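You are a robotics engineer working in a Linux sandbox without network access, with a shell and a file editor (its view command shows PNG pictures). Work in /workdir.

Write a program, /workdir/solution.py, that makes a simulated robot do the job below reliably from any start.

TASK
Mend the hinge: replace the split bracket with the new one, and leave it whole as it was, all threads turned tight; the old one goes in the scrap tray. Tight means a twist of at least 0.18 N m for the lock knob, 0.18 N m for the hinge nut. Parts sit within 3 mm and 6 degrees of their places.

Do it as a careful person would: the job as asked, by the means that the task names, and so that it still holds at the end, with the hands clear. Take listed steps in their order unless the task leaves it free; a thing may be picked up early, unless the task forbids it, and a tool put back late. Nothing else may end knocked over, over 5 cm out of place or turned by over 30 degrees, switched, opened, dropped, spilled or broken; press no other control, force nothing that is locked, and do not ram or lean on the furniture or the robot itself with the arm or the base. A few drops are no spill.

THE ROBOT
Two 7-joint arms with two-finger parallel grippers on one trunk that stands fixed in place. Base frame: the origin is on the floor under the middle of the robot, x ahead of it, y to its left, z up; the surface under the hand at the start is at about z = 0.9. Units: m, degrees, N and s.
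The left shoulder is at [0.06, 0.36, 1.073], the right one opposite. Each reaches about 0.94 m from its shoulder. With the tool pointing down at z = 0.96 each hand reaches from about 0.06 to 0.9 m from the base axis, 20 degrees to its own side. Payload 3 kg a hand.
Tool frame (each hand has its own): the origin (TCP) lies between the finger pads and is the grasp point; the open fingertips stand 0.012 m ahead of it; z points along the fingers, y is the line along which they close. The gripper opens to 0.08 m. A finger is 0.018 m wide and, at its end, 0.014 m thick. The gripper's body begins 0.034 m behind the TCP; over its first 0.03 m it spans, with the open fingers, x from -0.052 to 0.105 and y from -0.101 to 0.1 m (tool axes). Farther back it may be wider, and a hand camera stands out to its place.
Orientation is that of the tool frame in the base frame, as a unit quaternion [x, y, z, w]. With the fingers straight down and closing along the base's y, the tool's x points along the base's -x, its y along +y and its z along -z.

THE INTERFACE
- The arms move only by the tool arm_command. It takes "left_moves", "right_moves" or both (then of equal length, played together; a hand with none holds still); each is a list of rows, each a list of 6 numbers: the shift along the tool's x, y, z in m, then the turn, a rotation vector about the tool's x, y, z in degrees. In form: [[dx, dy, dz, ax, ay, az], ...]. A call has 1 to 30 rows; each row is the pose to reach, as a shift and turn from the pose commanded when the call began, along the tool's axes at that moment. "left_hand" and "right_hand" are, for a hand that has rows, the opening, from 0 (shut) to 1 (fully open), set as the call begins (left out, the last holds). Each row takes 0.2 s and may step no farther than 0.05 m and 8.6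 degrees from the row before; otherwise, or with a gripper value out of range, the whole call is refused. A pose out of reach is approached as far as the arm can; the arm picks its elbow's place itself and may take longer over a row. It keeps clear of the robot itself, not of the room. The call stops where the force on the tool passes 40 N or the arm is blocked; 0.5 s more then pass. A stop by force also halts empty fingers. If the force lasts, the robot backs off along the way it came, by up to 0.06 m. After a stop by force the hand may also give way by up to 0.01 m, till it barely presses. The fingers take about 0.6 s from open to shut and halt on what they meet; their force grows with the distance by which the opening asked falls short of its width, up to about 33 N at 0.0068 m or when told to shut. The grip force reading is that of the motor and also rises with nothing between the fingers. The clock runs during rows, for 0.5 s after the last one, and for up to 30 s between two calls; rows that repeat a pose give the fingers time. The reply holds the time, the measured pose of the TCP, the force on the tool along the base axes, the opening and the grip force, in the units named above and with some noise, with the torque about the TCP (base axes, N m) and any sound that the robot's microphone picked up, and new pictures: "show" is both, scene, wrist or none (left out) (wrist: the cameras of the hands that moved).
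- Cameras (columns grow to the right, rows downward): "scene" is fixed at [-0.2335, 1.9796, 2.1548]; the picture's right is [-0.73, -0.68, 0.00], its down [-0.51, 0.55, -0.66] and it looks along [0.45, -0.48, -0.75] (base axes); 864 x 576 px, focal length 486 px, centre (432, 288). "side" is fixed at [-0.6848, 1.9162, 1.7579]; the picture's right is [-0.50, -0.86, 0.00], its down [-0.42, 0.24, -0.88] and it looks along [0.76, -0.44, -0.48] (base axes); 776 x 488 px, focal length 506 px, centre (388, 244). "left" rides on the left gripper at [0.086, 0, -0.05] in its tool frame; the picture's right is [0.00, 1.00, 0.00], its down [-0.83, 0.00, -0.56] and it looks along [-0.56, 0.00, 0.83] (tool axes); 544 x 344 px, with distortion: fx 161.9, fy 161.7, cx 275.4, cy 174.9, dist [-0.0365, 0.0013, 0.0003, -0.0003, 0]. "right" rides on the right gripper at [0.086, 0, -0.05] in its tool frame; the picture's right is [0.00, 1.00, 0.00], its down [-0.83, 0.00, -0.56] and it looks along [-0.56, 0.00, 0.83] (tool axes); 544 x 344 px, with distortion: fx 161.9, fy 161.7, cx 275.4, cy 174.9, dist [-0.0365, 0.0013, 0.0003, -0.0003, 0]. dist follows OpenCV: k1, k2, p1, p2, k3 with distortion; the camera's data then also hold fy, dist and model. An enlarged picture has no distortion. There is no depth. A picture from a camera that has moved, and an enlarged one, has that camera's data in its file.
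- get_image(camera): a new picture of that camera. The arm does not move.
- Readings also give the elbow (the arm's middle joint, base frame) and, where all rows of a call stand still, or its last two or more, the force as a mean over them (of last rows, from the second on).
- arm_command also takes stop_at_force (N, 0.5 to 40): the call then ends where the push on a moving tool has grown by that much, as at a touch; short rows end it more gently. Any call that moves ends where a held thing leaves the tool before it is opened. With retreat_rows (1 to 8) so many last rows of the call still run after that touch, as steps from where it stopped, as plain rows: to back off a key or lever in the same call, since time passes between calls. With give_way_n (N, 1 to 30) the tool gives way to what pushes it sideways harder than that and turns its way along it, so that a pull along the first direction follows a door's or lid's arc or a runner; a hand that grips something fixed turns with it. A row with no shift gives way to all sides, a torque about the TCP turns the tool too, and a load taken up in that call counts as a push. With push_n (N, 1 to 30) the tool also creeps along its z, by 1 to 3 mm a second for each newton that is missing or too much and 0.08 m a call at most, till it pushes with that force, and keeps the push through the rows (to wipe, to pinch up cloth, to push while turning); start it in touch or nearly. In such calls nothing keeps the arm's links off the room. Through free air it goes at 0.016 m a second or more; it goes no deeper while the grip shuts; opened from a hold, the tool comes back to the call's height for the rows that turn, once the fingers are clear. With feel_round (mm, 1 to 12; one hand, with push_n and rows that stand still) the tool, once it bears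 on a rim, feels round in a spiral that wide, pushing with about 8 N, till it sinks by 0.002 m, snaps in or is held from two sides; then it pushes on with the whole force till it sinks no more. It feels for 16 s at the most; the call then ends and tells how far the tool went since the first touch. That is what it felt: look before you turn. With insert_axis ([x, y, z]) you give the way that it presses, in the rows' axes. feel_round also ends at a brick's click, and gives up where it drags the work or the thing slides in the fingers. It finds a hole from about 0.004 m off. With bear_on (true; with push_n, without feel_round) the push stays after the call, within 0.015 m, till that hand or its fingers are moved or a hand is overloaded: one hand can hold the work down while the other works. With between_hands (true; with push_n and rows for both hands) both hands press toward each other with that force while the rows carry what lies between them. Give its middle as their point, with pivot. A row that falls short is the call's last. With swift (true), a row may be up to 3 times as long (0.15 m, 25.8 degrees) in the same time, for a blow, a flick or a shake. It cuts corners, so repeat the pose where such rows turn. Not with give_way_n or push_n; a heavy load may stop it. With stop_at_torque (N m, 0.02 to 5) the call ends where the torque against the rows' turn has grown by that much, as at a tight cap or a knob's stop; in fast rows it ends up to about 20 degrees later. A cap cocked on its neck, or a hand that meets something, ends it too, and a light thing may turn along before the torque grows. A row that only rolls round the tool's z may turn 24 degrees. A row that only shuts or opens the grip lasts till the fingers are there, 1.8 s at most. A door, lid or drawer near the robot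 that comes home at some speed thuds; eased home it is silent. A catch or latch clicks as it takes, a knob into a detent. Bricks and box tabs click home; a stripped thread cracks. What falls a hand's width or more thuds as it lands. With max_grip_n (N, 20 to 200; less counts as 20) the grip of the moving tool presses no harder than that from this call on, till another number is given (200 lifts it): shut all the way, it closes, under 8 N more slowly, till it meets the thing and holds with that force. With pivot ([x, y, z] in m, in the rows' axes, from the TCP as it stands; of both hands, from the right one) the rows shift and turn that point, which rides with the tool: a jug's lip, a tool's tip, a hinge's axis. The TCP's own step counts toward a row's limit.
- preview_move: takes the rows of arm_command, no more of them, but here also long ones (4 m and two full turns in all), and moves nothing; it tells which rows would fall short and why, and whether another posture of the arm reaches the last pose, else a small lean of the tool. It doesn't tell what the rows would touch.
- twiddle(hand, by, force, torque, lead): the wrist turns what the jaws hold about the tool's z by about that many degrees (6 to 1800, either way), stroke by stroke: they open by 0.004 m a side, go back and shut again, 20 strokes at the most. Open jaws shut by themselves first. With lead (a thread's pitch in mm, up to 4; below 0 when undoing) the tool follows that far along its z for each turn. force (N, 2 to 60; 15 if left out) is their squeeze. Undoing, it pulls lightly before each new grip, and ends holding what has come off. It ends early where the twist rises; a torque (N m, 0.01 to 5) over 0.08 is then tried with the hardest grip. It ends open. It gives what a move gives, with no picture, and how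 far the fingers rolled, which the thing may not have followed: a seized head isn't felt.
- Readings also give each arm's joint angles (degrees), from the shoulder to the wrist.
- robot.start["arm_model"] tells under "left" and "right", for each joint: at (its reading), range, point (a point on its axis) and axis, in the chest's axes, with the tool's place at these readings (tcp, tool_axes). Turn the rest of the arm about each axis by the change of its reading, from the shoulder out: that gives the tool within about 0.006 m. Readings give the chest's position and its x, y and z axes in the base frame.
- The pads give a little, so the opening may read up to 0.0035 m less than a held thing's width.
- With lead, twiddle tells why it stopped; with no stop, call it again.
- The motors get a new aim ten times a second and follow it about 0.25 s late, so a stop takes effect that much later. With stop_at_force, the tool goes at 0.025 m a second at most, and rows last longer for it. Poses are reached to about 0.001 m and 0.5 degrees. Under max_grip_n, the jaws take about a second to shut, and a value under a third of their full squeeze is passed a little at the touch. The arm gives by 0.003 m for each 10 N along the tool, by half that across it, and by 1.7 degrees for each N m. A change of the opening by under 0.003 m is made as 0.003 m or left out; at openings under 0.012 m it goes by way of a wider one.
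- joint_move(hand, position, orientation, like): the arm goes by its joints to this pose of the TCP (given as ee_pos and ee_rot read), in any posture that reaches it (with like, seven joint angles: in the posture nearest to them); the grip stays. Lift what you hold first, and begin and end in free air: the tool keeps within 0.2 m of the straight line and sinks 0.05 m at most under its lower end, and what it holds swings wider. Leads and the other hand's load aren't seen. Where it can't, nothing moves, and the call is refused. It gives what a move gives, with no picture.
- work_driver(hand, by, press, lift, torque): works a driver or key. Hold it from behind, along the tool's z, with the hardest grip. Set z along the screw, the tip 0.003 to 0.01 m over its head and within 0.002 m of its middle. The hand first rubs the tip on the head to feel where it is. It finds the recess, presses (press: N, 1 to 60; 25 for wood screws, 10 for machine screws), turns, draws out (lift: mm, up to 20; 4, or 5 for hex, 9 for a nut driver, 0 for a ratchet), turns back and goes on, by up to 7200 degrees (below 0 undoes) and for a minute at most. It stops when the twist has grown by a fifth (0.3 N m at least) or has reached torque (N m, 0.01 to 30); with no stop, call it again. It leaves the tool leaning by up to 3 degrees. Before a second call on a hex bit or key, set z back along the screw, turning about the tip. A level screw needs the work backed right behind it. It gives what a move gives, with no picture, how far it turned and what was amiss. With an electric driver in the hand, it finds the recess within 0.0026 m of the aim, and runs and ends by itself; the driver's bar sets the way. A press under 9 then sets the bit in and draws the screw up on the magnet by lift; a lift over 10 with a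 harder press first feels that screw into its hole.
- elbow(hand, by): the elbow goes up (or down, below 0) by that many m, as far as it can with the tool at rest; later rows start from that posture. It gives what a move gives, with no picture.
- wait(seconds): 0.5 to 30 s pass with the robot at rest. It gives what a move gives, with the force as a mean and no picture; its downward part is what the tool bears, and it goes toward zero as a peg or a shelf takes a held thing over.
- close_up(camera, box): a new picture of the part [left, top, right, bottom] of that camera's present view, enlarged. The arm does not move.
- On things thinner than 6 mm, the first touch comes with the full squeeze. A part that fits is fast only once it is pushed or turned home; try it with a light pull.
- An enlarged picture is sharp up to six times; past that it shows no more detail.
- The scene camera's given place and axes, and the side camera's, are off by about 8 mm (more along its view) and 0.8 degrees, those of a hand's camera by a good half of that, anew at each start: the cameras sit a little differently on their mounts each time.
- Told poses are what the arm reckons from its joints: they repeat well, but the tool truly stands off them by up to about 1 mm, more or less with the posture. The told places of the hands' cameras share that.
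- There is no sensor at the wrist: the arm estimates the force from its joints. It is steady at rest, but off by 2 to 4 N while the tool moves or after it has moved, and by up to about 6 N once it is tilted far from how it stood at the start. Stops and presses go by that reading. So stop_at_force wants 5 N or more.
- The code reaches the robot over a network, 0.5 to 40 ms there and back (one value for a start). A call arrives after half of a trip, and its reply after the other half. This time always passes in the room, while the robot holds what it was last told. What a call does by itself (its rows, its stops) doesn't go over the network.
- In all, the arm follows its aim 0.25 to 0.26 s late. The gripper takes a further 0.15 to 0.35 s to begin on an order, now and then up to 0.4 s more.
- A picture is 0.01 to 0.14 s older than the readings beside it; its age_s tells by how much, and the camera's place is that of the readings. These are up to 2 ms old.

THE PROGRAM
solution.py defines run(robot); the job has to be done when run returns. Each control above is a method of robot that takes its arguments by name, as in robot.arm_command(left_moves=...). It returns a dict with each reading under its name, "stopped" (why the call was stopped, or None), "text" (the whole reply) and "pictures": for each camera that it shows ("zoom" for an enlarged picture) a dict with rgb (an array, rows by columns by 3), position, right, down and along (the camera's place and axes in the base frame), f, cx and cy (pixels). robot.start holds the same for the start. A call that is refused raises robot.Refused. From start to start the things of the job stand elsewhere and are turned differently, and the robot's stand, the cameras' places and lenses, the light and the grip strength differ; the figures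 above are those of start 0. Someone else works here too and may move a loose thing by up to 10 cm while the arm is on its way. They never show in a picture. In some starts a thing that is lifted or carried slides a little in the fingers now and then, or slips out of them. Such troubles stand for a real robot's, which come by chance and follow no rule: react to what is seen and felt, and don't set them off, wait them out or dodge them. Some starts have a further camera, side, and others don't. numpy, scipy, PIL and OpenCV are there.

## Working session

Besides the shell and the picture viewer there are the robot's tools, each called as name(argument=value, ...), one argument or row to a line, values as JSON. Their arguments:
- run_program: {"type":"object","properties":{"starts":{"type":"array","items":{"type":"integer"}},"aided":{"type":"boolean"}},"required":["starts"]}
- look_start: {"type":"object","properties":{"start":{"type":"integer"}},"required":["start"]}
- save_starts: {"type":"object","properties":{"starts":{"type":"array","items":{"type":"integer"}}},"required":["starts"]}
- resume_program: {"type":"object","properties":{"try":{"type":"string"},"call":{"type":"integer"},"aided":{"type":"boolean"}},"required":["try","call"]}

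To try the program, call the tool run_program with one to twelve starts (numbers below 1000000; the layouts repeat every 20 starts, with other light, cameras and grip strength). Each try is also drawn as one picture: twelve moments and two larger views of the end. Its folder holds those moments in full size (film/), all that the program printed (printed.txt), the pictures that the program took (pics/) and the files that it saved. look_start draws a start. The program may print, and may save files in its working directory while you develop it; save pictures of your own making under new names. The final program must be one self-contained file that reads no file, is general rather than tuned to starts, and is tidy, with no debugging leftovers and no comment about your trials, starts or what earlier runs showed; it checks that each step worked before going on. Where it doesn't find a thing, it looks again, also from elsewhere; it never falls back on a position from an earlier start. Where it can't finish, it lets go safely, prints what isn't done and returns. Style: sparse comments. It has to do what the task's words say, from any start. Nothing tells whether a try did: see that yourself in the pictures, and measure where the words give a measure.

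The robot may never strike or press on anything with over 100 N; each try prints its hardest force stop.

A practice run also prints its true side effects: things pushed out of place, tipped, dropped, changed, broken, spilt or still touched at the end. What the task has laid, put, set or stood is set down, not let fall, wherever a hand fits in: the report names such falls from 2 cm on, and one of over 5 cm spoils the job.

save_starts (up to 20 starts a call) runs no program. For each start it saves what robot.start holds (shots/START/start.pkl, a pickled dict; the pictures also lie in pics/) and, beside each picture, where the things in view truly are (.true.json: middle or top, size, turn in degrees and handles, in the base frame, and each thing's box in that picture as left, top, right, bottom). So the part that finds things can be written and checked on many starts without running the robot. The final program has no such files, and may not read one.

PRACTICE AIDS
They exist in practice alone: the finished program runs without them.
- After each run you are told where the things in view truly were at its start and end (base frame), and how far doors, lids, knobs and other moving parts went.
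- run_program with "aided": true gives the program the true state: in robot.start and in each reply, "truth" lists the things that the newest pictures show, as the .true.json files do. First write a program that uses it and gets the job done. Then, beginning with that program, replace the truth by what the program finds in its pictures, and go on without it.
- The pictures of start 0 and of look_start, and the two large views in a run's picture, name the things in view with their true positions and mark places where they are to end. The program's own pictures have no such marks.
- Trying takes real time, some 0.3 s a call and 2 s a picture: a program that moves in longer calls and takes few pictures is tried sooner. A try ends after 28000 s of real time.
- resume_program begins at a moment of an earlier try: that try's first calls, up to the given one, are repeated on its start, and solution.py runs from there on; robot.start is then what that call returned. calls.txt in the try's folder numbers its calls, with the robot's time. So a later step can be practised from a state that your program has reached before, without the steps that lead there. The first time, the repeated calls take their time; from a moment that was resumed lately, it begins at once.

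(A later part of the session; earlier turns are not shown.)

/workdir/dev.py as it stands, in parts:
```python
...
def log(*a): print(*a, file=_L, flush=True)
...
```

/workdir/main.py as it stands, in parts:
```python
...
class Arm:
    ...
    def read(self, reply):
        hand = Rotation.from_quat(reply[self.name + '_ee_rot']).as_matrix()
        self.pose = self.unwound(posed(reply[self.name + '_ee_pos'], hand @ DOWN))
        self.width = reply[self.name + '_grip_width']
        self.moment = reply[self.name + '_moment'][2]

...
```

run_program(
  starts=[0,1,2,3,4,5,6,7,8,9],
  aided=true,
)

```text
start 0: the program ran to its end; ended at 422 s after 253 calls; force stops 8, the hardest at 56 N; side effects: none; picture: runs/009_start0/film.png
truly, at the start (base frame, m): bracket middle [0.543, 0.311, 0.914], turned -132.0 degrees; friction ring middle [0.605, -0.04, 0.952], turned -90.0 degrees; spacer block middle [0.605, 0.047, 0.959], turned -90.0 degrees; handle arm middle [0.605, -0.113, 0.963], turned -90.0 degrees; hinge cheek middle [0.605, 0.014, 0.974], turned -90.0 degrees; lock knob middle [0.605, -0.041, 0.99], turned -90.0 degrees; hinge nut middle [0.605, 0.018, 0.986], turned -90.0 degrees; hinge nut middle [0.605, 0.076, 0.986], turned -90.0 degrees; split bracket middle [0.605, 0.037, 0.934], turned -90.0 degrees; hinge scrap top [0.54, -0.39, 0.904], turned -90.0 degrees; hinge stand middle [0.605, 0.015, 0.943], turned -90.0 degrees; scrap tray middle [0.54, -0.39, 0.915], turned -90.0 degrees; sanding block middle [0.77, -0.3, 0.915], turned -10.0 degrees; black filler strip middle [0.8, -0.196, 0.907], turned 9.0 degrees; black filler strip middle [0.8, -0.174, 0.907], turned 6.0 degrees; black filler strip middle [0.8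, -0.152, 0.907], turned 3.0 degrees
truly, at the end (base frame, m): bracket middle [0.543, 0.311, 0.914], turned -132.0 degrees; friction ring middle [0.606, -0.04, 0.952], turned -90.0 degrees; spacer block middle [0.606, 0.047, 0.959], turned -90.0 degrees; handle arm middle [0.605, -0.113, 0.963], turned -90.0 degrees; hinge cheek middle [0.548, 0.037, 0.913], turned -95.0 degrees; lock knob middle [0.46, -0.042, 0.911], turned 108.0 degrees; hinge nut middle [0.528, 0.021, 0.91], turned 164.0 degrees; hinge nut middle [0.522, 0.082, 0.908], turned 169.0 degrees; split bracket middle [0.606, 0.038, 0.934], turned -90.0 degrees; hinge scrap top [0.54, -0.39, 0.904], turned -90.0 degrees; vice screw bar middle [0.362, 0.775, 0.952], turned to 0.0 degrees (shut 0.0, open 200.0); vice jaw middle [0.473, 0.775, 0.977], slid to 0.0 (shut 0.0, open 0.08); scrap tray middle [0.54, -0.39, 0.915], turned -90.0 degrees
truly, parts that move: vice screw bar turns from 0 (shut) to 200 (open) degrees: 0 at the start, 0 to 0 on the way, 0 at the end; vice jaw slides from 0 (shut) to 80 (open) mm: 0 at the start, 0 to 0 on the way, 0 at the end
Stopped: stopped in row 2 (right hand): the force on the tool passed its limit at 47 N (the readings are from after the stop); the commanded pose is now the measured one. Not done: take off the hinge cheek, take off the spacer block, take off the handle arm, take off the friction ring, scrap the split bracket, fit the new bracket, fit the friction ring, fit the spacer block, fit the handle arm, fit the hinge cheek, fit the lock knob, fit the inner hinge nut, fit the outer hinge nut.
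t 422 #152 lock knob hangs askew; #200 slipped out of fingers; #216 stopped in row 2 (right hand): force on tool; #221 stopped in row 2 (right hand): force on tool; #226 stopped in row 2 (right hand): force on tool; #231 stopped in row 2 (right hand): force on tool; #236 stopped in row 2 (right hand): force on tool; #241 stopped in row 2 (right hand): force on tool; #246 stopped in row 2 (right hand): force on tool; #251 s

start 1: the program ran to its end; ended at 949 s after 607 calls; force stops 0; side effects: none; picture: runs/009_start1/film.png
truly, at the start (base frame, m): bracket middle [0.522, 0.402, 0.914], turned 26.0 degrees; friction ring middle [0.605, -0.04, 0.952], turned -90.0 degrees; spacer block middle [0.605, 0.047, 0.959], turned -90.0 degrees; handle arm middle [0.605, -0.114, 0.963], turned -90.0 degrees; hinge cheek middle [0.605, 0.014, 0.974], turned -90.0 degrees; lock knob middle [0.605, -0.042, 0.99], turned -90.0 degrees; hinge nut middle [0.605, 0.018, 0.986], turned -90.0 degrees; hinge nut middle [0.605, 0.076, 0.986], turned -90.0 degrees; split bracket middle [0.605, 0.037, 0.934], turned -90.0 degrees; hinge scrap top [0.54, -0.39, 0.904], turned -90.0 degrees; sanding block middle [0.77, -0.3, 0.915], turned -10.0 degrees; cracked cart bracket middle [0.78, 0.251, 0.919], turned -82.0 degrees; scrap tray middle [0.54, -0.39, 0.915], turned -90.0 degrees; hinge stand middle [0.605, 0.015, 0.943], turned -90.0 degrees; black filler strip middle [0.8, -0.196, 0.907], turned 9.0 degrees; black filler strip middle [0.8, -0.174, 0.907], turned 6.0 degrees
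truly, at the end (base frame, m): bracket middle [0.605, 0.036, 0.934], turned -90.0 degrees; friction ring middle [0.605, -0.041, 0.952], turned 105.0 degrees; spacer block middle [0.605, 0.046, 0.959], turned -90.0 degrees; handle arm middle [0.605, -0.114, 0.963], turned -89.0 degrees; hinge cheek middle [0.605, 0.013, 0.974], turned -90.0 degrees; lock knob middle [0.606, -0.039, 0.989], turned 45.0 degrees; hinge nut middle [0.605, 0.018, 0.986], turned 92.0 degrees; hinge nut middle [0.605, 0.076, 0.986], turned 90.0 degrees; split bracket middle [0.541, -0.392, 0.918], turned -90.0 degrees; hinge scrap top [0.54, -0.39, 0.904], turned -90.0 degrees; vice screw bar middle [0.362, 0.775, 0.952], turned to 0.0 degrees (shut 0.0, open 200.0); vice jaw middle [0.473, 0.775, 0.977], slid to 0.0 (shut 0.0, open 0.08); scrap tray middle [0.54, -0.39, 0.915], turned -90.0 degrees
truly, parts that move: vice screw bar turns from 0 (shut) to 200 (open) degrees: 0 at the start, 0 to 0 on the way, 0 at the end; vice jaw slides from 0 (shut) to 80 (open) mm: 0 at the start, 0 to 0 on the way, 0 at the end
The hinge is mended and the split bracket lies in the scrap tray.
t 949 #151 lock knob hangs askew; #304 new bracket isn't where it was

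start 2: the program ran to its end; ended at 1041 s after 683 calls; force stops 0; side effects: none; picture: runs/009_start2/film.png
truly, at the start (base frame, m): bracket middle [0.498, 0.278, 0.914], turned 100.0 degrees; friction ring middle [0.605, -0.09, 0.952], turned -90.0 degrees; spacer block middle [0.605, -0.003, 0.959], turned -90.0 degrees; handle arm middle [0.605, -0.163, 0.963], turned -90.0 degrees; hinge cheek middle [0.605, -0.036, 0.974], turned -90.0 degrees; lock knob middle [0.605, -0.091, 0.99], turned -90.0 degrees; hinge nut middle [0.605, -0.032, 0.986], turned -90.0 degrees; hinge nut middle [0.605, 0.026, 0.986], turned -90.0 degrees; split bracket middle [0.605, -0.013, 0.934], turned -90.0 degrees; hinge scrap top [0.54, -0.44, 0.904], turned -90.0 degrees; cracked cart bracket middle [0.78, 0.201, 0.919], turned -82.0 degrees; hinge stand middle [0.605, -0.035, 0.943], turned -90.0 degrees; burred long bolt middle [0.78, 0.39, 0.906], turned 5.0 degrees; centre punch middle [0.748, 0.45, 0.906], turned -10.0 degrees; scrap tray middle [0.54, -0.44, 0.915], turned -90.0 degrees; spring clamp middle [0.902, 0.329, 0.912], turned -90.0 degrees
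truly, at the end (base frame, m): bracket middle [0.605, -0.013, 0.934], turned -90.0 degrees; friction ring middle [0.605, -0.091, 0.952], turned 105.0 degrees; spacer block middle [0.605, -0.003, 0.959], turned -90.0 degrees; handle arm middle [0.606, -0.164, 0.963], turned -90.0 degrees; hinge cheek middle [0.605, -0.037, 0.974], turned -90.0 degrees; lock knob middle [0.606, -0.089, 0.989], turned 47.0 degrees; hinge nut middle [0.605, -0.032, 0.986], turned 75.0 degrees; hinge nut middle [0.605, 0.026, 0.986], turned 81.0 degrees; split bracket middle [0.541, -0.441, 0.918], turned -90.0 degrees; hinge scrap top [0.54, -0.44, 0.904], turned -90.0 degrees; vice screw bar middle [0.362, 0.725, 0.952], turned to 0.0 degrees (shut 0.0, open 200.0); vice jaw middle [0.473, 0.725, 0.977], slid to 0.0 (shut 0.0, open 0.08); scrap tray middle [0.54, -0.44, 0.915], turned -90.0 degrees
truly, parts that move: vice screw bar turns from 0 (shut) to 200 (open) degrees: 0 at the start, 0 to 0 on the way, 0 at the end; vice jaw slides from 0 (shut) to 80 (open) mm: 0 at the start, 0 to 0 on the way, 0 at the end
The hinge is mended and the split bracket lies in the scrap tray.
t 1041 #152 lock knob hangs askew

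start 3: the program ran to its end; ended at 768 s after 553 calls; force stops 5, the hardest at 40 N; side effects: none; picture: runs/009_start3/film.png
truly, at the start (base frame, m): bracket middle [0.36, 0.39, 0.914], turned 136.0 degrees; spacer block middle [0.455, 0.097, 0.959], turned -90.0 degrees; handle arm middle [0.455, -0.064, 0.963], turned -90.0 degrees; hinge cheek middle [0.455, 0.064, 0.974], turned -90.0 degrees; lock knob middle [0.455, 0.008, 0.99], turned -90.0 degrees; hinge nut middle [0.455, 0.068, 0.986], turned -90.0 degrees; hinge nut middle [0.455, 0.126, 0.986], turned -90.0 degrees; split bracket middle [0.455, 0.087, 0.934], turned -90.0 degrees; hinge scrap top [0.39, -0.34, 0.904], turned -90.0 degrees; sanding block middle [0.62, -0.25, 0.915], turned -10.0 degrees; black filler strip middle [0.65, -0.146, 0.907], turned 9.0 degrees; black filler strip middle [0.65, -0.124, 0.907], turned 6.0 degrees; black filler strip middle [0.65, -0.102, 0.907], turned 3.0 degrees; pale plywood board middle [0.65, -0.113, 0.903], turned -90.0 degrees; black filler strip middle [0.65, -0.08, 0.907], turned 0.0 degrees; scrap tray middle [0.39, -0.34, 0.915], turned -90.0 degrees
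truly, at the end (base frame, m): bracket middle [0.455, 0.087, 0.934], turned -90.0 degrees; friction ring middle [0.455, 0.01, 0.952], turned 90.0 degrees; spacer block middle [0.456, 0.097, 0.959], turned -90.0 degrees; handle arm middle [0.455, -0.064, 0.963], turned -90.0 degrees; hinge cheek middle [0.455, 0.064, 0.974], turned -90.0 degrees; lock knob middle [0.38, 0.007, 0.911], turned -122.0 degrees; hinge nut middle [0.37, 0.07, 0.908], turned 158.0 degrees; hinge nut middle [0.369, 0.128, 0.908], turned 158.0 degrees; split bracket middle [0.39, -0.342, 0.918], turned -90.0 degrees; hinge scrap top [0.39, -0.34, 0.904], turned -90.0 degrees; scrap tray middle [0.39, -0.34, 0.915], turned -90.0 degrees; centre punch middle [0.598, 0.55, 0.906], turned -10.0 degrees; vice jaw middle [0.323, 0.825, 0.977], slid to 0.0 (shut 0.0, open 0.08); burred long bolt middle [0.63, 0.49, 0.906], turned 5.0 degrees; vice screw bar middle [0.212, 0.825, 0.952], turned to 0.0 degrees (shut 0.0, open 200.0); cracked cart bracket middle [0.63, 0.301, 0.919], turned -82.0 degrees
truly, parts that move: vice jaw slides from 0 (shut) to 80 (open) mm: 0 at the start, 0 to 0 on the way, 0 at the end; vice screw bar turns from 0 (shut) to 200 (open) degrees: 0 at the start, 0 to 0 on the way, 0 at the end
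Stopped: stopped in row 8 (right hand): the force on the tool passed its limit at 40 N (the readings are from after the stop); the commanded pose is now the measured one. Not done: fit the lock knob, fit the inner hinge nut, fit the outer hinge nut.
t 768 #152 lock knob hangs askew; #172 lock knob isn't where it was; #392 slipped out of fingers; #482 slipped out of fingers; #495 fingers met something at lock knob; #507 fingers met something at lock knob; #515 stopped in row 8 (right hand): force on tool; #519 stopped in row 8 (right hand): force on tool; #529 stopped in row 1 (right hand): force on tool; #533 stopped in row 8 (right hand): force on tool; #543 fingers

start 4: the program ran to its end; ended at 1164 s after 737 calls; force stops 0; side effects: none; picture: runs/009_start4/film.png
truly, at the start (base frame, m): bracket middle [0.565, 0.256, 0.914], turned 103.0 degrees; spacer block middle [0.505, 0.047, 0.959], turned -90.0 degrees; handle arm middle [0.505, -0.114, 0.963], turned -90.0 degrees; hinge cheek middle [0.505, 0.014, 0.974], turned -90.0 degrees; lock knob middle [0.505, -0.042, 0.99], turned -90.0 degrees; hinge nut middle [0.505, 0.018, 0.986], turned -90.0 degrees; hinge nut middle [0.505, 0.076, 0.986], turned -90.0 degrees; split bracket middle [0.505, 0.037, 0.934], turned -90.0 degrees; hinge scrap top [0.44, -0.39, 0.904], turned -90.0 degrees; sanding block middle [0.67, -0.3, 0.915], turned -10.0 degrees; black filler strip middle [0.7, -0.196, 0.907], turned 9.0 degrees; black filler strip middle [0.7, -0.174, 0.907], turned 6.0 degrees; black filler strip middle [0.7, -0.152, 0.907], turned 3.0 degrees; pale plywood board middle [0.7, -0.163, 0.903], turned -90.0 degrees; black filler strip middle [0.7, -0.13, 0.907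], turned 0.0 degrees; cracked cart bracket middle [0.68, 0.251, 0.919], turned -82.0 degrees
truly, at the end (base frame, m): bracket middle [0.505, 0.037, 0.934], turned -90.0 degrees; friction ring middle [0.505, -0.041, 0.952], turned 105.0 degrees; spacer block middle [0.506, 0.046, 0.959], turned -90.0 degrees; handle arm middle [0.505, -0.115, 0.963], turned -90.0 degrees; hinge cheek middle [0.505, 0.013, 0.974], turned -90.0 degrees; lock knob middle [0.506, -0.04, 0.989], turned 12.0 degrees; hinge nut middle [0.505, 0.017, 0.986], turned -120.0 degrees; hinge nut middle [0.505, 0.075, 0.986], turned 80.0 degrees; split bracket middle [0.441, -0.391, 0.918], turned -90.0 degrees; hinge scrap top [0.44, -0.39, 0.904], turned -90.0 degrees; scrap tray middle [0.44, -0.39, 0.915], turned -90.0 degrees; vice jaw middle [0.373, 0.775, 0.977], slid to 0.0 (shut 0.0, open 0.08); vice screw bar middle [0.262, 0.775, 0.952], turned to 0.0 degrees (shut 0.0, open 200.0); centre punch middle [0.648, 0.5, 0.906], turned -10.0 degrees; burred long bolt middle [0.68, 0.44, 0.906], turned 5.0 degrees
truly, parts that move: vice jaw slides from 0 (shut) to 80 (open) mm: 0 at the start, 0 to 0 on the way, 0 at the end; vice screw bar turns from 0 (shut) to 200 (open) degrees: 0 at the start, 0 to 0 on the way, 0 at the end; welder switch turns from -25 (shut) to 25 (open) degrees: -25 at the start, -25 to -25 on the way, -25 at the end
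The hinge is mended and the split bracket lies in the scrap tray.
t 1164 #155 lock knob hangs askew; #601 inner hinge nut doesn't come tight

start 5: the program ran to its end; ended at 1280 s after 814 calls; force stops 0; side effects: none; picture: runs/009_start5/film.png
truly, at the start (base frame, m): bracket middle [0.681, -0.117, 0.914], turned 83.0 degrees; spacer block middle [0.605, -0.003, 0.959], turned -90.0 degrees; handle arm middle [0.605, -0.164, 0.963], turned -90.0 degrees; hinge cheek middle [0.605, -0.036, 0.974], turned -90.0 degrees; lock knob middle [0.605, -0.092, 0.99], turned -90.0 degrees; hinge nut middle [0.605, -0.032, 0.986], turned -90.0 degrees; hinge nut middle [0.605, 0.026, 0.986], turned -90.0 degrees; split bracket middle [0.605, -0.013, 0.934], turned -90.0 degrees; hinge scrap top [0.54, -0.44, 0.904], turned -90.0 degrees; hinge stand middle [0.605, -0.035, 0.943], turned -90.0 degrees; scrap tray middle [0.54, -0.44, 0.915], turned -90.0 degrees; sanding block middle [0.77, -0.35, 0.915], turned -10.0 degrees; cracked cart bracket middle [0.78, 0.201, 0.919], turned -82.0 degrees; black filler strip middle [0.8, -0.246, 0.907], turned 9.0 degrees; black filler strip middle [0.8, -0.224, 0.907], turned 6.0 degrees; black filler strip middle [0.8, -0.202, 0.907], turned 3.0 degrees
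truly, at the end (base frame, m): bracket middle [0.605, -0.013, 0.934], turned -90.0 degrees; friction ring middle [0.605, -0.09, 0.952], turned 105.0 degrees; spacer block middle [0.606, -0.003, 0.959], turned -90.0 degrees; handle arm middle [0.605, -0.164, 0.963], turned -90.0 degrees; hinge cheek middle [0.605, -0.036, 0.974], turned -90.0 degrees; lock knob middle [0.606, -0.09, 0.989], turned 41.0 degrees; hinge nut middle [0.605, -0.033, 0.986], turned 161.0 degrees; hinge nut middle [0.605, 0.025, 0.986], turned -99.0 degrees; split bracket middle [0.541, -0.442, 0.918], turned -90.0 degrees; hinge scrap top [0.54, -0.44, 0.904], turned -90.0 degrees; vice screw bar middle [0.362, 0.725, 0.952], turned to 0.0 degrees (shut 0.0, open 200.0); vice jaw middle [0.473, 0.725, 0.977], slid to 0.0 (shut 0.0, open 0.08); scrap tray middle [0.54, -0.44, 0.915], turned -90.0 degrees
truly, parts that move: vice screw bar turns from 0 (shut) to 200 (open) degrees: 0 at the start, 0 to 0 on the way, 0 at the end; vice jaw slides from 0 (shut) to 80 (open) mm: 0 at the start, 0 to 0 on the way, 0 at the end
The hinge is mended and the split bracket lies in the scrap tray.
t 1280 #155 lock knob hangs askew; #308 fingers met something at new bracket; #636 inner hinge nut doesn't come tight; #726 outer hinge nut isn't where it was

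start 6: the program ran to its end; ended at 1627 s after 1082 calls; force stops 1, the hardest at 40 N; side effects: none; picture: runs/009_start6/film.png
truly, at the start (base frame, m): bracket middle [0.572, 0.289, 0.914], turned -144.0 degrees; spacer block middle [0.555, 0.047, 0.959], turned -90.0 degrees; handle arm middle [0.555, -0.114, 0.963], turned -90.0 degrees; hinge cheek middle [0.555, 0.014, 0.974], turned -90.0 degrees; lock knob middle [0.555, -0.042, 0.99], turned -90.0 degrees; hinge nut middle [0.555, 0.018, 0.986], turned -90.0 degrees; hinge nut middle [0.555, 0.076, 0.986], turned -90.0 degrees; split bracket middle [0.555, 0.037, 0.934], turned -90.0 degrees; hinge scrap top [0.49, -0.39, 0.904], turned -90.0 degrees; scrap tray middle [0.49, -0.39, 0.915], turned -90.0 degrees; hinge stand middle [0.555, 0.015, 0.943], turned -90.0 degrees; cracked cart bracket middle [0.73, 0.251, 0.919], turned -82.0 degrees; sanding block middle [0.72, -0.3, 0.915], turned -10.0 degrees; black filler strip middle [0.75, -0.174, 0.907], turned 6.0 degrees; black filler strip middle [0.75, -0.196, 0.907], turned 9.0 degrees; black filler strip middle [0.75, -0.152, 0.907], turned 3.0 degrees
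truly, at the end (base frame, m): bracket middle [0.555, 0.037, 0.934], turned -90.0 degrees; friction ring middle [0.555, -0.04, 0.952], turned 105.0 degrees; spacer block middle [0.556, 0.047, 0.959], turned -89.0 degrees; handle arm middle [0.556, -0.114, 0.963], turned -90.0 degrees; hinge cheek middle [0.556, 0.014, 0.974], turned -90.0 degrees; lock knob middle [0.554, -0.04, 0.989], turned -167.0 degrees; hinge nut middle [0.555, 0.018, 0.986], turned 26.0 degrees; hinge nut middle [0.555, 0.076, 0.986], turned 70.0 degrees; split bracket middle [0.491, -0.391, 0.918], turned -90.0 degrees; hinge scrap top [0.49, -0.39, 0.904], turned -90.0 degrees; scrap tray middle [0.49, -0.39, 0.915], turned -90.0 degrees; vice jaw middle [0.423, 0.775, 0.977], slid to 0.0 (shut 0.0, open 0.08); vice screw bar middle [0.312, 0.775, 0.952], turned to 0.0 degrees (shut 0.0, open 200.0); centre punch middle [0.698, 0.5, 0.906], turned -10.0 degrees
truly, parts that move: vice jaw slides from 0 (shut) to 80 (open) mm: 0 at the start, 0 to 0 on the way, 0 at the end; vice screw bar turns from 0 (shut) to 200 (open) degrees: 0 at the start, 0 to 0 on the way, 0 at the end
The hinge is mended and the split bracket lies in the scrap tray.
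t 1627 #153 lock knob hangs askew; #171 lock knob isn't where it was; #277 stopped in row 2 (right hand): force on tool; #508 slipped out of fingers; #757 inner hinge nut doesn't come tight; #919 inner hinge nut doesn't come tight; #1009 slipped out of fingers

start 7: the program ran to its end; ended at 1435 s after 959 calls; force stops 0; side effects: none; picture: runs/009_start7/film.png
truly, at the start (base frame, m): bracket middle [0.399, 0.338, 0.914], turned -88.0 degrees; spacer block middle [0.505, 0.097, 0.959], turned -90.0 degrees; handle arm middle [0.505, -0.064, 0.963], turned -90.0 degrees; hinge cheek middle [0.505, 0.064, 0.974], turned -90.0 degrees; lock knob middle [0.505, 0.008, 0.99], turned -90.0 degrees; hinge nut middle [0.505, 0.068, 0.986], turned -90.0 degrees; hinge nut middle [0.505, 0.126, 0.986], turned -90.0 degrees; split bracket middle [0.505, 0.087, 0.934], turned -90.0 degrees; black filler strip middle [0.7, -0.146, 0.907], turned 9.0 degrees; black filler strip middle [0.7, -0.124, 0.907], turned 6.0 degrees; black filler strip middle [0.7, -0.102, 0.907], turned 3.0 degrees; pale plywood board middle [0.7, -0.113, 0.903], turned -90.0 degrees; black filler strip middle [0.7, -0.08, 0.907], turned 0.0 degrees; sanding block middle [0.67, -0.25, 0.915], turned -10.0 degrees; cracked cart bracket middle [0.68, 0.301, 0.919], turned -82.0 degrees; hinge stand middle [0.505, 0.065, 0.943], turned -90.0 degrees
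truly, at the end (base frame, m): bracket middle [0.504, 0.086, 0.934], turned -90.0 degrees; friction ring middle [0.504, 0.009, 0.952], turned -90.0 degrees; spacer block middle [0.504, 0.096, 0.959], turned -90.0 degrees; handle arm middle [0.505, -0.065, 0.963], turned -90.0 degrees; hinge cheek middle [0.504, 0.063, 0.974], turned -90.0 degrees; lock knob middle [0.506, 0.01, 0.989], turned 21.0 degrees; hinge nut middle [0.505, 0.067, 0.986], turned 73.0 degrees; hinge nut middle [0.505, 0.125, 0.986], turned -119.0 degrees; split bracket middle [0.441, -0.34, 0.918], turned -90.0 degrees; hinge scrap top [0.44, -0.34, 0.904], turned -90.0 degrees; scrap tray middle [0.44, -0.34, 0.915], turned -90.0 degrees; vice jaw middle [0.373, 0.825, 0.977], slid to 0.0 (shut 0.0, open 0.08); vice screw bar middle [0.262, 0.825, 0.952], turned to 0.0 degrees (shut 0.0, open 200.0); centre punch middle [0.648, 0.55, 0.906], turned -10.0 degrees; burred long bolt middle [0.68, 0.49, 0.906], turned 5.0 degrees
truly, parts that move: vice jaw slides from 0 (shut) to 80 (open) mm: 0 at the start, 0 to 0 on the way, 0 at the end; vice screw bar turns from 0 (shut) to 200 (open) degrees: 0 at the start, 0 to 0 on the way, 0 at the end
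The hinge is mended and the split bracket lies in the scrap tray.
t 1435 #221 lock knob hangs askew; #429 slipped out of fingers; #515 slipped out of fingers; #842 outer hinge nut doesn't come tight

start 8: the program ran to its end; ended at 998 s after 645 calls; force stops 0; side effects: none; picture: runs/009_start8/film.png
truly, at the start (base frame, m): bracket middle [0.481, 0.404, 0.914], turned -33.0 degrees; friction ring middle [0.505, 0.01, 0.952], turned -90.0 degrees; spacer block middle [0.505, 0.097, 0.959], turned -90.0 degrees; handle arm middle [0.505, -0.064, 0.963], turned -90.0 degrees; hinge cheek middle [0.505, 0.064, 0.974], turned -90.0 degrees; lock knob middle [0.505, 0.008, 0.99], turned -90.0 degrees; hinge nut middle [0.505, 0.068, 0.986], turned -90.0 degrees; hinge nut middle [0.505, 0.126, 0.986], turned -90.0 degrees; split bracket middle [0.505, 0.087, 0.934], turned -90.0 degrees; hinge scrap top [0.44, -0.34, 0.904], turned -90.0 degrees; cracked cart bracket middle [0.68, 0.301, 0.919], turned -82.0 degrees; sanding block middle [0.67, -0.25, 0.915], turned -10.0 degrees; hinge stand middle [0.505, 0.065, 0.943], turned -90.0 degrees; black filler strip middle [0.7, -0.146, 0.907], turned 9.0 degrees; black filler strip middle [0.7, -0.124, 0.907], turned 6.0 degrees; black filler strip middle [0.7, -0.102, 0.907], turned 3.0 degrees
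truly, at the end (base frame, m): bracket middle [0.505, 0.087, 0.934], turned -90.0 degrees; friction ring middle [0.505, 0.01, 0.952], turned 89.0 degrees; spacer block middle [0.505, 0.097, 0.959], turned -90.0 degrees; handle arm middle [0.504, -0.064, 0.963], turned -90.0 degrees; hinge cheek middle [0.505, 0.064, 0.974], turned -90.0 degrees; lock knob middle [0.506, 0.01, 0.989], turned 10.0 degrees; hinge nut middle [0.505, 0.067, 0.986], turned 79.0 degrees; hinge nut middle [0.505, 0.125, 0.986], turned 91.0 degrees; split bracket middle [0.442, -0.343, 0.918], turned -90.0 degrees; hinge scrap top [0.44, -0.34, 0.904], turned -90.0 degrees; scrap tray middle [0.44, -0.34, 0.915], turned -90.0 degrees; vice jaw middle [0.373, 0.825, 0.977], slid to 0.0 (shut 0.0, open 0.08); vice screw bar middle [0.262, 0.825, 0.952], turned to 0.0 degrees (shut 0.0, open 200.0); centre punch middle [0.648, 0.55, 0.906], turned -10.0 degrees; burred long bolt middle [0.68, 0.49, 0.906], turned 5.0 degrees
truly, parts that move: vice jaw slides from 0 (shut) to 80 (open) mm: 0 at the start, 0 to 0 on the way, 0 at the end; vice screw bar turns from 0 (shut) to 200 (open) degrees: 0 at the start, 0 to 0 on the way, 0 at the end
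The hinge is mended and the split bracket lies in the scrap tray.
t 998 #156 lock knob hangs askew

start 9: the program ran to its end; ended at 1129 s after 849 calls; force stops 0; side effects: none; picture: runs/009_start9/film.png
truly, at the start (base frame, m): bracket middle [0.382, 0.547, 0.914], turned -75.0 degrees; friction ring middle [0.455, 0.06, 0.952], turned -90.0 degrees; spacer block middle [0.455, 0.147, 0.959], turned -90.0 degrees; handle arm middle [0.455, -0.013, 0.963], turned -90.0 degrees; hinge cheek middle [0.455, 0.114, 0.974], turned -90.0 degrees; lock knob middle [0.455, 0.059, 0.99], turned -90.0 degrees; hinge nut middle [0.455, 0.118, 0.986], turned -90.0 degrees; hinge nut middle [0.455, 0.176, 0.986], turned -90.0 degrees; split bracket middle [0.455, 0.137, 0.934], turned -90.0 degrees; hinge scrap top [0.39, -0.29, 0.904], turned -90.0 degrees; cracked cart bracket middle [0.63, 0.351, 0.919], turned -82.0 degrees; black filler strip middle [0.65, -0.03, 0.907], turned 0.0 degrees; black filler strip middle [0.65, -0.052, 0.907], turned 3.0 degrees; black filler strip middle [0.65, -0.074, 0.907], turned 6.0 degrees; black filler strip middle [0.65, -0.096, 0.907], turned 9.0 degrees; pale plywood board middle [0.65, -0.063, 0.903], turned -90.0 degrees
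truly, at the end (base frame, m): bracket middle [0.382, 0.547, 0.914], turned -75.0 degrees; friction ring middle [0.371, -0.024, 0.904], turned -15.0 degrees; spacer block middle [0.366, 0.28, 0.911], turned -180.0 degrees; handle arm middle [0.307, -0.074, 0.91], turned -90.0 degrees; hinge cheek middle [0.309, 0.175, 0.904], turned -90.0 degrees; lock knob middle [0.31, 0.054, 0.911], turned -108.0 degrees; hinge nut middle [0.37, 0.122, 0.908], turned -37.0 degrees; hinge nut middle [0.371, 0.179, 0.908], turned -35.0 degrees; split bracket middle [0.564, 0.197, 0.914], turned -90.0 degrees; hinge scrap top [0.39, -0.29, 0.904], turned -90.0 degrees; scrap tray middle [0.39, -0.29, 0.915], turned -90.0 degrees; centre punch middle [0.598, 0.6, 0.906], turned -10.0 degrees; burred long bolt middle [0.63, 0.54, 0.906], turned 5.0 degrees; vice jaw middle [0.323, 0.875, 0.977], slid to 0.0 (shut 0.0, open 0.08); cracked cart bracket middle [0.63, 0.351, 0.919], turned -82.0 degrees
truly, parts that move: vice jaw slides from 0 (shut) to 80 (open) mm: 0 at the start, 0 to 0 on the way, 0 at the end; vice screw bar turns from 0 (shut) to 200 (open) degrees: 0 at the start, 0 to 0 on the way, 0 at the end; welder switch turns from -25 (shut) to 25 (open) degrees: -25 at the start, -25 to -25 on the way, -25 at the end
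Stopped: the split bracket doesn't reach the tray's floor. Not done: scrap the split bracket, fit the new bracket, fit the friction ring, fit the spacer block, fit the handle arm, fit the hinge cheek, fit the lock knob, fit the inner hinge nut, fit the outer hinge nut.
t 1129 #222 lock knob hangs askew; #397 split bracket isn't in tray; #421 split bracket isn't where it was; #487 split bracket isn't in tray; #511 split bracket isn't where it was; #577 split bracket isn't in tray; #619 split bracket doesn't reach tray's floor; #718 split bracket isn't in tray; #795 split bracket isn't in tray; #833 split bracket doesn't reach tray's floor; #843 out of reach; #844 out of reach; #845 out of
```

```bash
cd /workdir; for s in 1 2 4 8; do grep -E "HOLD lock|SIGHT lock" runs/009_start$s/log.txt | head -5 | cut -c1-210; echo; done; grep keys runs/009_start1/log.txt | cut -c1-300
```

```text
SIGHT lock knob 0.89  [0.6059 -0.0406 0.9768 | -53.9 0.0 0.0] was [0.6049 -0.0405 0.9768 | -54.0 0.0 0.0] mid [ 0.605  -0.0395  0.9883]  TRUE [0.605, -0.042, 0.99] yaw -90.0 tilt 0
SIGHT lock knob 0.89  [0.6062 -0.0410 0.9768 | -54.2 0.0 0.0] was [0.6059 -0.0406 0.9768 | -53.9 0.0 0.0] mid [ 0.6053 -0.0398  0.9883]  TRUE [0.605, -0.042, 0.99] yaw -90.0 tilt 0
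HOLD lock knob False 0.26 [0.0000 0.0000 -0.0230 | 0.0 0.0 0.0] was [0.0000 0.0000 -0.0230 | 0.0 0.0 0.0] mid [ 0.6077 -0.0402  1.0051]  TRUE [0.606, -0.039, 1.005] yaw 128.0 tilt 0
HOLD lock knob False 0.36 [0.0000 0.0000 -0.0230 | 0.0 0.0 0.0] was [0.0000 0.0000 -0.0230 | 0.0 0.0 0.0] mid [ 0.5186 -0.0443  0.9463]  TRUE [0.519, -0.046, 0.947] yaw -69.0 tilt 0
SIGHT lock knob 0.30 LOST [0.5256 -0.0443 0.8997 | -3.5 0.0 0.0] was [0.5207 -0.0447 0.8997 | -0.0 0.0 0.0] mid [ 0.5241 -0.0442  0.9112]  TRUE [0.519, -0.045, 0.911] yaw -69.0 tilt 0

SIGHT lock knob 0.89  [0.6050 -0.0905 0.9776 | -54.1 0.0 0.0] was [0.6052 -0.0897 0.9776 | -54.0 0.0 0.0] mid [ 0.6042 -0.0893  0.9891]  TRUE [0.605, -0.091, 0.99] yaw -90.0 tilt 0
SIGHT lock knob 0.89  [0.6053 -0.0913 0.9776 | -54.3 0.0 0.0] was [0.6050 -0.0905 0.9776 | -54.1 0.0 0.0] mid [ 0.6045 -0.0901  0.9891]  TRUE [0.605, -0.091, 0.99] yaw -90.0 tilt 0
HOLD lock knob False 0.33 [0.0000 0.0000 -0.0230 | 0.0 0.0 0.0] was [0.0000 0.0000 -0.0230 | 0.0 0.0 0.0] mid [ 0.6073 -0.091   1.0056]  TRUE [0.606, -0.089, 1.006] yaw 129.0 tilt 0
HOLD lock knob False 0.27 [0.0000 0.0000 -0.0230 | 0.0 0.0 0.0] was [0.0000 0.0000 -0.0230 | 0.0 0.0 0.0] mid [ 0.5179 -0.094   0.9464]  TRUE [0.519, -0.095, 0.947] yaw -69.0 tilt 1
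SIGHT lock knob 0.35 LOST [0.5124 -0.0893 0.8999 | 2.0 0.0 0.0] was [0.5197 -0.0945 0.8999 | -0.3 0.0 0.0] mid [ 0.5109 -0.0893  0.9114]  TRUE [0.519, -0.095, 0.911] yaw -69.0 tilt 0

SIGHT lock knob 0.89  [0.5052 -0.0402 0.9780 | -53.9 0.0 0.0] was [0.5051 -0.0397 0.9780 | -54.0 0.0 0.0] mid [ 0.5043 -0.0391  0.9895]  TRUE [0.505, -0.042, 0.99] yaw -90.0 tilt 0
SIGHT lock knob 0.89  [0.5052 -0.0404 0.9780 | -54.0 0.0 0.0] was [0.5052 -0.0402 0.9780 | -53.9 0.0 0.0] mid [ 0.5043 -0.0392  0.9895]  TRUE [0.505, -0.042, 0.99] yaw -90.0 tilt 0
HOLD lock knob False 0.31 [0.0000 0.0000 -0.0230 | 0.0 0.0 0.0] was [0.0000 0.0000 -0.0230 | 0.0 0.0 0.0] mid [ 0.507  -0.0398  1.0053]  TRUE [0.505, -0.039, 1.005] yaw 128.0 tilt 0
HOLD lock knob False 0.32 [0.0000 0.0000 -0.0230 | 0.0 0.0 0.0] was [0.0000 0.0000 -0.0230 | 0.0 0.0 0.0] mid [ 0.4185 -0.0439  0.9466]  TRUE [0.42, -0.045, 0.946] yaw -70.0 tilt 0
SIGHT lock knob 0.27 LOST [0.4135 -0.0494 0.8998 | 1.7 0.0 0.0] was [0.4198 -0.0444 0.8998 | 0.1 0.0 0.0] mid [ 0.412  -0.0495  0.9113]  TRUE [0.421, -0.046, 0.911] yaw -70.0 tilt 0

SIGHT lock knob 0.88  [0.5050 0.0094 0.9781 | -54.2 0.0 0.0] was [0.5046 0.0099 0.9781 | -53.0 0.0 0.0] mid [0.5042 0.0106 0.9896]  TRUE [0.505, 0.008, 0.99] yaw -90.0 tilt 0
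SIGHT lock knob 0.90  [0.5051 0.0097 0.9781 | -54.2 0.0 0.0] was [0.5050 0.0094 0.9781 | -54.2 0.0 0.0] mid [0.5042 0.0109 0.9896]  TRUE [0.505, 0.008, 0.99] yaw -90.0 tilt 0
HOLD lock knob False 0.32 [0.0000 0.0000 -0.0230 | 0.0 0.0 0.0] was [0.0000 0.0000 -0.0230 | 0.0 0.0 0.0] mid [0.5069 0.0098 1.0052]  TRUE [0.505, 0.011, 1.005] yaw 129.0 tilt 0
HOLD lock knob False 0.40 [0.0000 0.0000 -0.0230 | 0.0 0.0 0.0] was [0.0000 0.0000 -0.0230 | 0.0 0.0 0.0] mid [0.419  0.006  0.9468]  TRUE [0.421, 0.005, 0.946] yaw -70.0 tilt 0
SIGHT lock knob 0.39 LOST [0.4132 0.0112 0.9000 | 1.3 0.0 0.0] was [0.4197 0.0058 0.9000 | -0.1 0.0 0.0] mid [0.4117 0.0111 0.9115]  TRUE [0.421, 0.004, 0.911] yaw -70.0 tilt 0

keys ['stopped', 'text', '2.68 times; it has an f, cx and cy of its own', 'truth', 'pictures']
```

```bash
cd /workdir && awk '/STEP fit the inner/{f=1} f' runs/009_start4/log.txt | sed -n '1,62p' | sed -e 's/stopped in row/row/; s/(right hand)//; s/0\.0, 0\.0, //g' | cut -c1-175
```

```text
STEP fit the inner hinge nut / move cpu 30
TAKE inner hinge nut right 0 0 [0.4193 0.0210 0.8998 | 0.1 0.0 0.0]
  #465 697s r 1r [-0.1, 0.1, -23.2, 0.0]  -> [0.5050 -0.0407 1.0604 | -26.8 -0.3 0.1] w53.1 F [-0.0, -1.0, 0.0] M-0.09 
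  #466 699s r 6r [103.9, 15.6, -0.5, 0.1, 0.4, -27.3]  -> [0.4191 0.0206 1.0608 | 0.6 0.1 0.3] w53.1 F [-2.0, 0.0, -0.0] M0.01 
  #467 picture
SIGHT inner hinge nut 0.98  [0.4184 0.0209 0.8998 | 0.1 0.0 0.0] was [0.4193 0.0210 0.8998 | 0.1 0.0 0.0] mid [0.4184 0.0209 0.9078]  TRUE [0.419, 0.021, 0.908] yaw 171.0 tilt
  #468 701s r 8r [0.9, -0.0, 115.2, 0.0] {'hand': 0.46} -> [0.4185 0.0205 0.9454 | 0.6 0.2 0.2] w37.2 F [0.0, -1.0, -1.0] M-0.02 
  #469 702s r 2r [0.1, 0.4, 0.6, 0.2, -0.2, 0.5]  -> [0.4183 0.0207 0.9446 | 0.1 0.0 -0.2] w37.2 F [-1.0, -0.0, -1.0] M0.02 
  #470 picture
SIGHT inner hinge nut 0.96  [0.4191 0.0210 0.8998 | 0.1 0.0 0.0] was [0.4184 0.0209 0.8998 | 0.1 0.0 0.0] mid [0.4191 0.021  0.9078]  TRUE [0.419, 0.021, 0.908] yaw 171.0 tilt
HINGE right [0.5054 -0.0403 0.8998 | 90.0 0.0 0.0]
  #471 702s r 1r [-0.7, 0.1, 0.0, 0.0]  -> [0.4194 0.0210 0.9448 | 0.1 0.0 -0.2] w37.2 F [-1.0, -1.0, 0.0] M0.01 
  #472 704s r 1r [27.0, 0.0] {'force': 8} -> [0.4185 0.0211 0.9178 | 0.0 0.0 -0.2] w37.2 F [-1.0, -0.0, -0.0] M0.14 
  #473 705s r 1r [0.0, 0.0] {'hand': 0.0} -> [0.4185 0.0210 0.9177 | 0.0 0.0 -0.2] w24.9 F [-2.0, -0.0, -0.0] M0.15 
  #474 708s r 3r [-35.0, 0.0] {'force': 15} -> [0.4188 0.0210 0.9523 | 0.0 0.0 -0.2] w24.6 F [-0.0, 1.0, 0.0] M-0.10 
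  #475 picture
HOLD inner hinge nut True 0.89 [0.0010 0.0001 -0.0180 | 0.0 0.0 0.0] was [0.0000 0.0000 -0.0180 | 0.0 0.0 0.0] mid [0.4198 0.0211 0.9423]  TRUE [0.419, 0.021, 0.943] yaw 171.0
  #476 709s r 4r [-74.0, 0.0, -0.0, 0.0]  -> [0.4186 0.0204 1.0265 | -0.0 0.1 -0.2] w24.6 F [-1.0, -1.0, -0.0] M-0.12 
  #477 714s r 21r [-67.7, -2.2, 0.0, -0.0, -0.0, -164.3]  -> [0.4863 0.0185 1.0267 | 164.1 0.2 -0.0] w24.6 F [0.0, -0.0, -0.0] M-0.01 
  #478 716s r 6r [18.8, -4.6, 0.0, -0.0, -0.0, -46.9]  -> [0.5054 0.0182 1.0265 | -149.1 0.2 0.1] w24.6 F [-1.0, -0.0, -0.0] M-0.09 
  #479 717s r 3r [18.0, 0.0]  -> [0.5056 0.0181 1.0088 | -148.6 0.2 0.1] w24.6 F [-2.0, -2.0, 0.0] M0.02 
  #480 picture
HOLD inner hinge nut True 0.72 [0.0011 0.0001 -0.0181 | -0.0 0.0 -0.0] was [0.0010 0.0001 -0.0180 | 0.0 0.0 0.0] mid [0.5048 0.0174 0.9987]  TRUE [0.505, 0.018, 0.999] yaw 22.
  #481 718s r 3r [0.1, -0.0, -0.1, 0.0]  -> [0.5056 0.0181 1.0089 | -148.6 0.2 0.1] w24.6 F [-2.0, -2.0, 1.0] M0.02 
  #482 719s r 2r [0.7, 0.1, 0.0, 0.1, -0.2, 0.1]  -> [0.5063 0.0186 1.0086 | -148.6 -0.3 0.0] w24.6 F [-1.0, -1.0, -1.0] M0.04 
  #483 720s r 2r [-0.1, 0.1, -0.3, 0.0, 0.3, 0.1]  -> [0.5065 0.0186 1.0096 | -149.1 0.2 0.1] w24.6 F [-1.0, -1.0, -2.0] M-0.03 
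  #484 721s r 1r [11.0, 0.0] {'force': 7} -> [0.5070 0.0188 1.0011 | -149.1 0.3 0.2] w24.6 F [-2.0, 0.0, -0.0] M0.02 row 1 : the force on the tool changed
PRESS gap -0.0008 load [0.5062 0.0181 0.9830 | -149.1 0.3 0.2] goal [0.5054 0.0177 0.9838 | 211.3 0.0 0.0]
  #485 725s r 20r [-2.1, 0.6, 1.4, 157.5]  -> [0.5036 0.0158 1.0007 | 53.7 0.2 -0.2] w24.6 F [-7.0, -5.0, 4.0] M-0.07 
  #486 728s r 12r [-1.1, 1.2, 0.3, 94.5]  -> [0.5034 0.0192 1.0004 | -41.1 0.1 -0.1] w24.6 F [-4.0, -2.0, 3.0] M-0.01 
  #487 729s r 1r [-3.5, 0.0]  -> [0.5034 0.0191 1.0004 | -41.0 0.1 -0.3] w24.6 F [-3.0, 0.0, -5.0] M-0.01 
FREE False
  #488 733s r 12r [-1.1, 0.1, 1.8, -252.0] {'hand': 0.46} -> [0.5061 0.0181 1.0013 | -148.4 -0.1 0.2] w36.6 F [0.0, -2.0, 2.0] M-0.06 
  #489 736s r 12r [0.7, 252.0] {'torque': 0.35, 'hand': 0.0} -> [0.5044 0.0182 1.0006 | -41.2 -0.1 -0.1] w25.2 F [-4.0, -1.0, 0.0] M0.07 
  #490 740s r 12r [0.0, -252.0] {'hand': 0.46} -> [0.5056 0.0179 1.0002 | -148.5 -0.0 0.1] w37.2 F [-1.0, -0.0, -0.0] M-0.07 
  #491 743s r 12r [0.7, 252.0] {'torque': 0.35, 'hand': 0.0} -> [0.5046 0.0182 0.9997 | -41.4 -0.2 -0.2] w24.6 F [-4.0, -3.0, 1.0] M-0.05 
  #492 746s r 12r [0.0, -252.0] {'hand': 0.46} -> [0.5059 0.0177 1.0002 | -148.7 0.2 0.2] w36.6 F [-1.0, -0.0, -0.0] M-0.09 
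  #493 750s r 12r [0.7, 252.0] {'torque': 0.35, 'hand': 0.0} -> [0.5047 0.0179 0.9990 | -41.4 0.1 -0.0] w24.9 F [-5.0, -3.0, 0.0] M-0.10 
  #494 753s r 12r [0.0, -252.0] {'hand': 0.46} -> [0.5056 0.0184 0.9987 | -148.4 0.2 0.2] w36.9 F [-1.0, -2.0, -1.0] M-0.08 
  #495 756s r 12r [0.7, 252.0] {'torque': 0.35, 'hand': 0.0} -> [0.5045 0.0179 0.9980 | -41.4 0.0 0.1] w25.2 F [-4.0, 1.0, -1.0] M0.03 
  #496 759s r 12r [0.0, -252.0] {'hand': 0.46} -> [0.5059 0.0177 0.9985 | -148.6 0.1 0.0] w37.2 F [0.0, -1.0, -1.0] M-0.02 
  #497 763s r 12r [0.7, 252.0] {'torque': 0.35, 'hand': 0.0} -> [0.5046 0.0180 0.9974 | -41.3 -0.0 -0.1] w24.6 F [-3.0, -2.0, 1.0] M-0.11 
  #498 766s r 12r [0.0, -252.0] {'hand': 0.46} -> [0.5054 0.0178 0.9972 | -148.5 0.0 0.3] w36.6 F [-0.0, -1.0, 1.0] M0.01 
  #499 769s r 12r [0.7, 252.0] {'torque': 0.35, 'hand': 0.0} -> [0.5047 0.0180 0.9964 | -41.5 0.0 0.0] w25.2 F [-3.0, -2.0, -0.0] M-0.05 
  #500 772s r 12r [0.0, -252.0] {'hand': 0.46} -> [0.5051 0.0180 0.9969 | -148.3 0.2 0.2] w37.2 F [-1.0, -1.0, 1.0] M0.05 
  #501 776s r 12r [0.7, 252.0] {'torque': 0.35, 'hand': 0.0} -> [0.5049 0.0178 0.9961 | -41.5 0.0 0.1] w24.6 F [-3.0, -4.0, -1.0] M-0.04 
  #502 779s r 12r [0.0, -252.0] {'hand': 0.46} -> [0.5050 0.0179 0.9967 | -148.6 0.1 0.1] w36.6 F [-1.0, -1.0, -0.0] M-0.07 
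  #503 781s r 12r [0.4, 252.0] {'torque': 0.35, 'hand': 0.0} -> [0.5051 0.0175 0.9966 | 129.0 0.0 0.0] w24.9 F [0.0, -3.0, -0.0] M0.02 row 6 : the torque grew by the amount
  #504 782s r 3r [0.0, 3.0]  -> [0.5056 0.0170 0.9967 | 126.0 0.0 0.0] w24.6 F [-1.0, -1.0, 2.0] M0.27 
  #505 783s r 3r [0.0, 3.0]  -> [0.5055 0.0169 0.9967 | 122.9 0.0 0.0] w24.6 F [-2.0, -2.0, 2.0] M0.25 
  #506 784s r 3r [0.0, 3.0]  -> [0.5056 0.0168 0.9967 | 119.7 0.0 0.0] w24.9 F [-2.0, -1.0, 0.0] M0.28 
  #507 785s r 3r [0.0, 3.0]  -> [0.5055 0.0167 0.9967 | 116.9 -0.1 0.1] w24.9 F [2.0, 0.0, -1.0] M0.23 
  #508 786s r 1r [0.0, 0.0] {'hand': 0.46} -> [0.5056 0.0167 0.9967 | 116.4 -0.1 0.1] w36.9 F [-1.0, -1.0, -1.0] M0.01 
  #509 787s r 2r [0.0, 0.0]  -> [0.5056 0.0167 0.9967 | 116.4 0.0 0.0] w36.9 F [-0.0, -1.0, -1.0] M0.02 
  #510 788s r 2r [0.0, 0.0]  -> [0.5056 0.0167 0.9967 | 116.4 0.0 0.0] w36.9 F [-1.0, -1.0, -1.0] M0.02 
TWIST 0.23
  #511 790s r 6r [-0.1, -0.3, 0.6, -108.0] {'hand': 0.46} -> [0.5055 0.0173 0.9957 | -135.3 0.3 -0.0] w36.9 F [-1.0, -0.0, -0.0] M-0.11 
  #512 791s r 12r [0.2, 252.0] {'torque': 0.35, 'hand': 0.0} -> [0.5047 0.0175 0.9958 | -151.5 -0.1 -0.3] w25.2 F [-0.0, 1.0, 0.0] M-0.06 row 4 : the torque grew by the amount
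  #513 792s r 3r [0.0, 3.0]  -> [0.5046 0.0175 0.9958 | -154.0 0.0 -0.1] w25.2 F [-1.0, 1.0, 0.0] M0.15 
  #514 794s r 3r [0.0, 3.0]  -> [0.5046 0.0175 0.9958 | -157.0 0.0 -0.2] w25.2 F [-1.0, -1.0, -0.0] M0.06 
  #515 795s r 3r [0.0, 3.0]  -> [0.5046 0.0175 0.9958 | -160.2 0.0 -0.2] w25.2 F [-0.0, -2.0, -0.0] M-0.12 
  #516 796s r 3r [0.0, 3.0]  -> [0.5046 0.0175 0.9958 | -163.1 0.1 -0.2] w25.2 F [--0.0] M0.16 
```

```bash
cd /workdir && python3 - <<'E'
import re
for s in (1,2,4,5,6,7,8):
    L=open(f'runs/009_start{s}/log.txt').read().split('\n'); out=[]
    for i,l in enumerate(L):
        if l.startswith('STEP fit') and ('nut' in l or 'knob' in l): out.append('\n  '+l.split()[3][:3]+':')
        if l.startswith('TWIST'):
            out.append(l[6:]+('' if 'grew' in L[i-8] else '*'))
    print(s,' '.join(out)[:520])
E
```

```text
1 
  loc: 0.39 
  inn: 0.17 0.27 
  out: 0.21 0.22 0.27
2 
  loc: 0.36 
  inn: 0.13 0.20 0.29 
  out: 0.22 0.25* 0.21 0.07 0.15 0.21 0.15 0.10 0.21 0.22 0.27
4 
  loc: 0.53 
  inn: 0.23 0.11 0.21 0.21 0.18 0.19 0.11 0.24 0.19 0.07 0.05 0.31 
  out: 0.23 0.15 0.28
5 
  loc: 0.32 
  inn: 0.11 0.19 0.22 0.11 0.23 0.23 0.20 0.24 0.09 0.20 0.23 0.20 0.32 
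  out: 0.24 0.18 0.08 0.28
6 
  loc: 0.39 
  inn: 0.18 0.19 0.14 0.19 0.24 0.24 0.20 0.19 0.19 0.23 0.20 0.05 0.20 0.10 0.11 0.26 0.13 0.21 0.16 0.18 0.20 0.22 0.13 0.27 
  out: 0.17 0.04 0.34
7 
  loc: 0.11 0.34 
  inn: 0.20 0.20 0.24 0.02 0.07 0.08 0.23 0.09 0.14 0.29 
  out: 0.19 0.15 0.13 0.20 0.18 0.03 0.01 0.10 0.12 0.20 0.09 0.16 0.21 0.04 0.19 0.16 0.31
8 
  loc: 0.26 0.24 0.68 
  inn: 0.18 0.18 0.07 0.17 0.09 0.07* 0.14 0.32 
  out: 0.35
```

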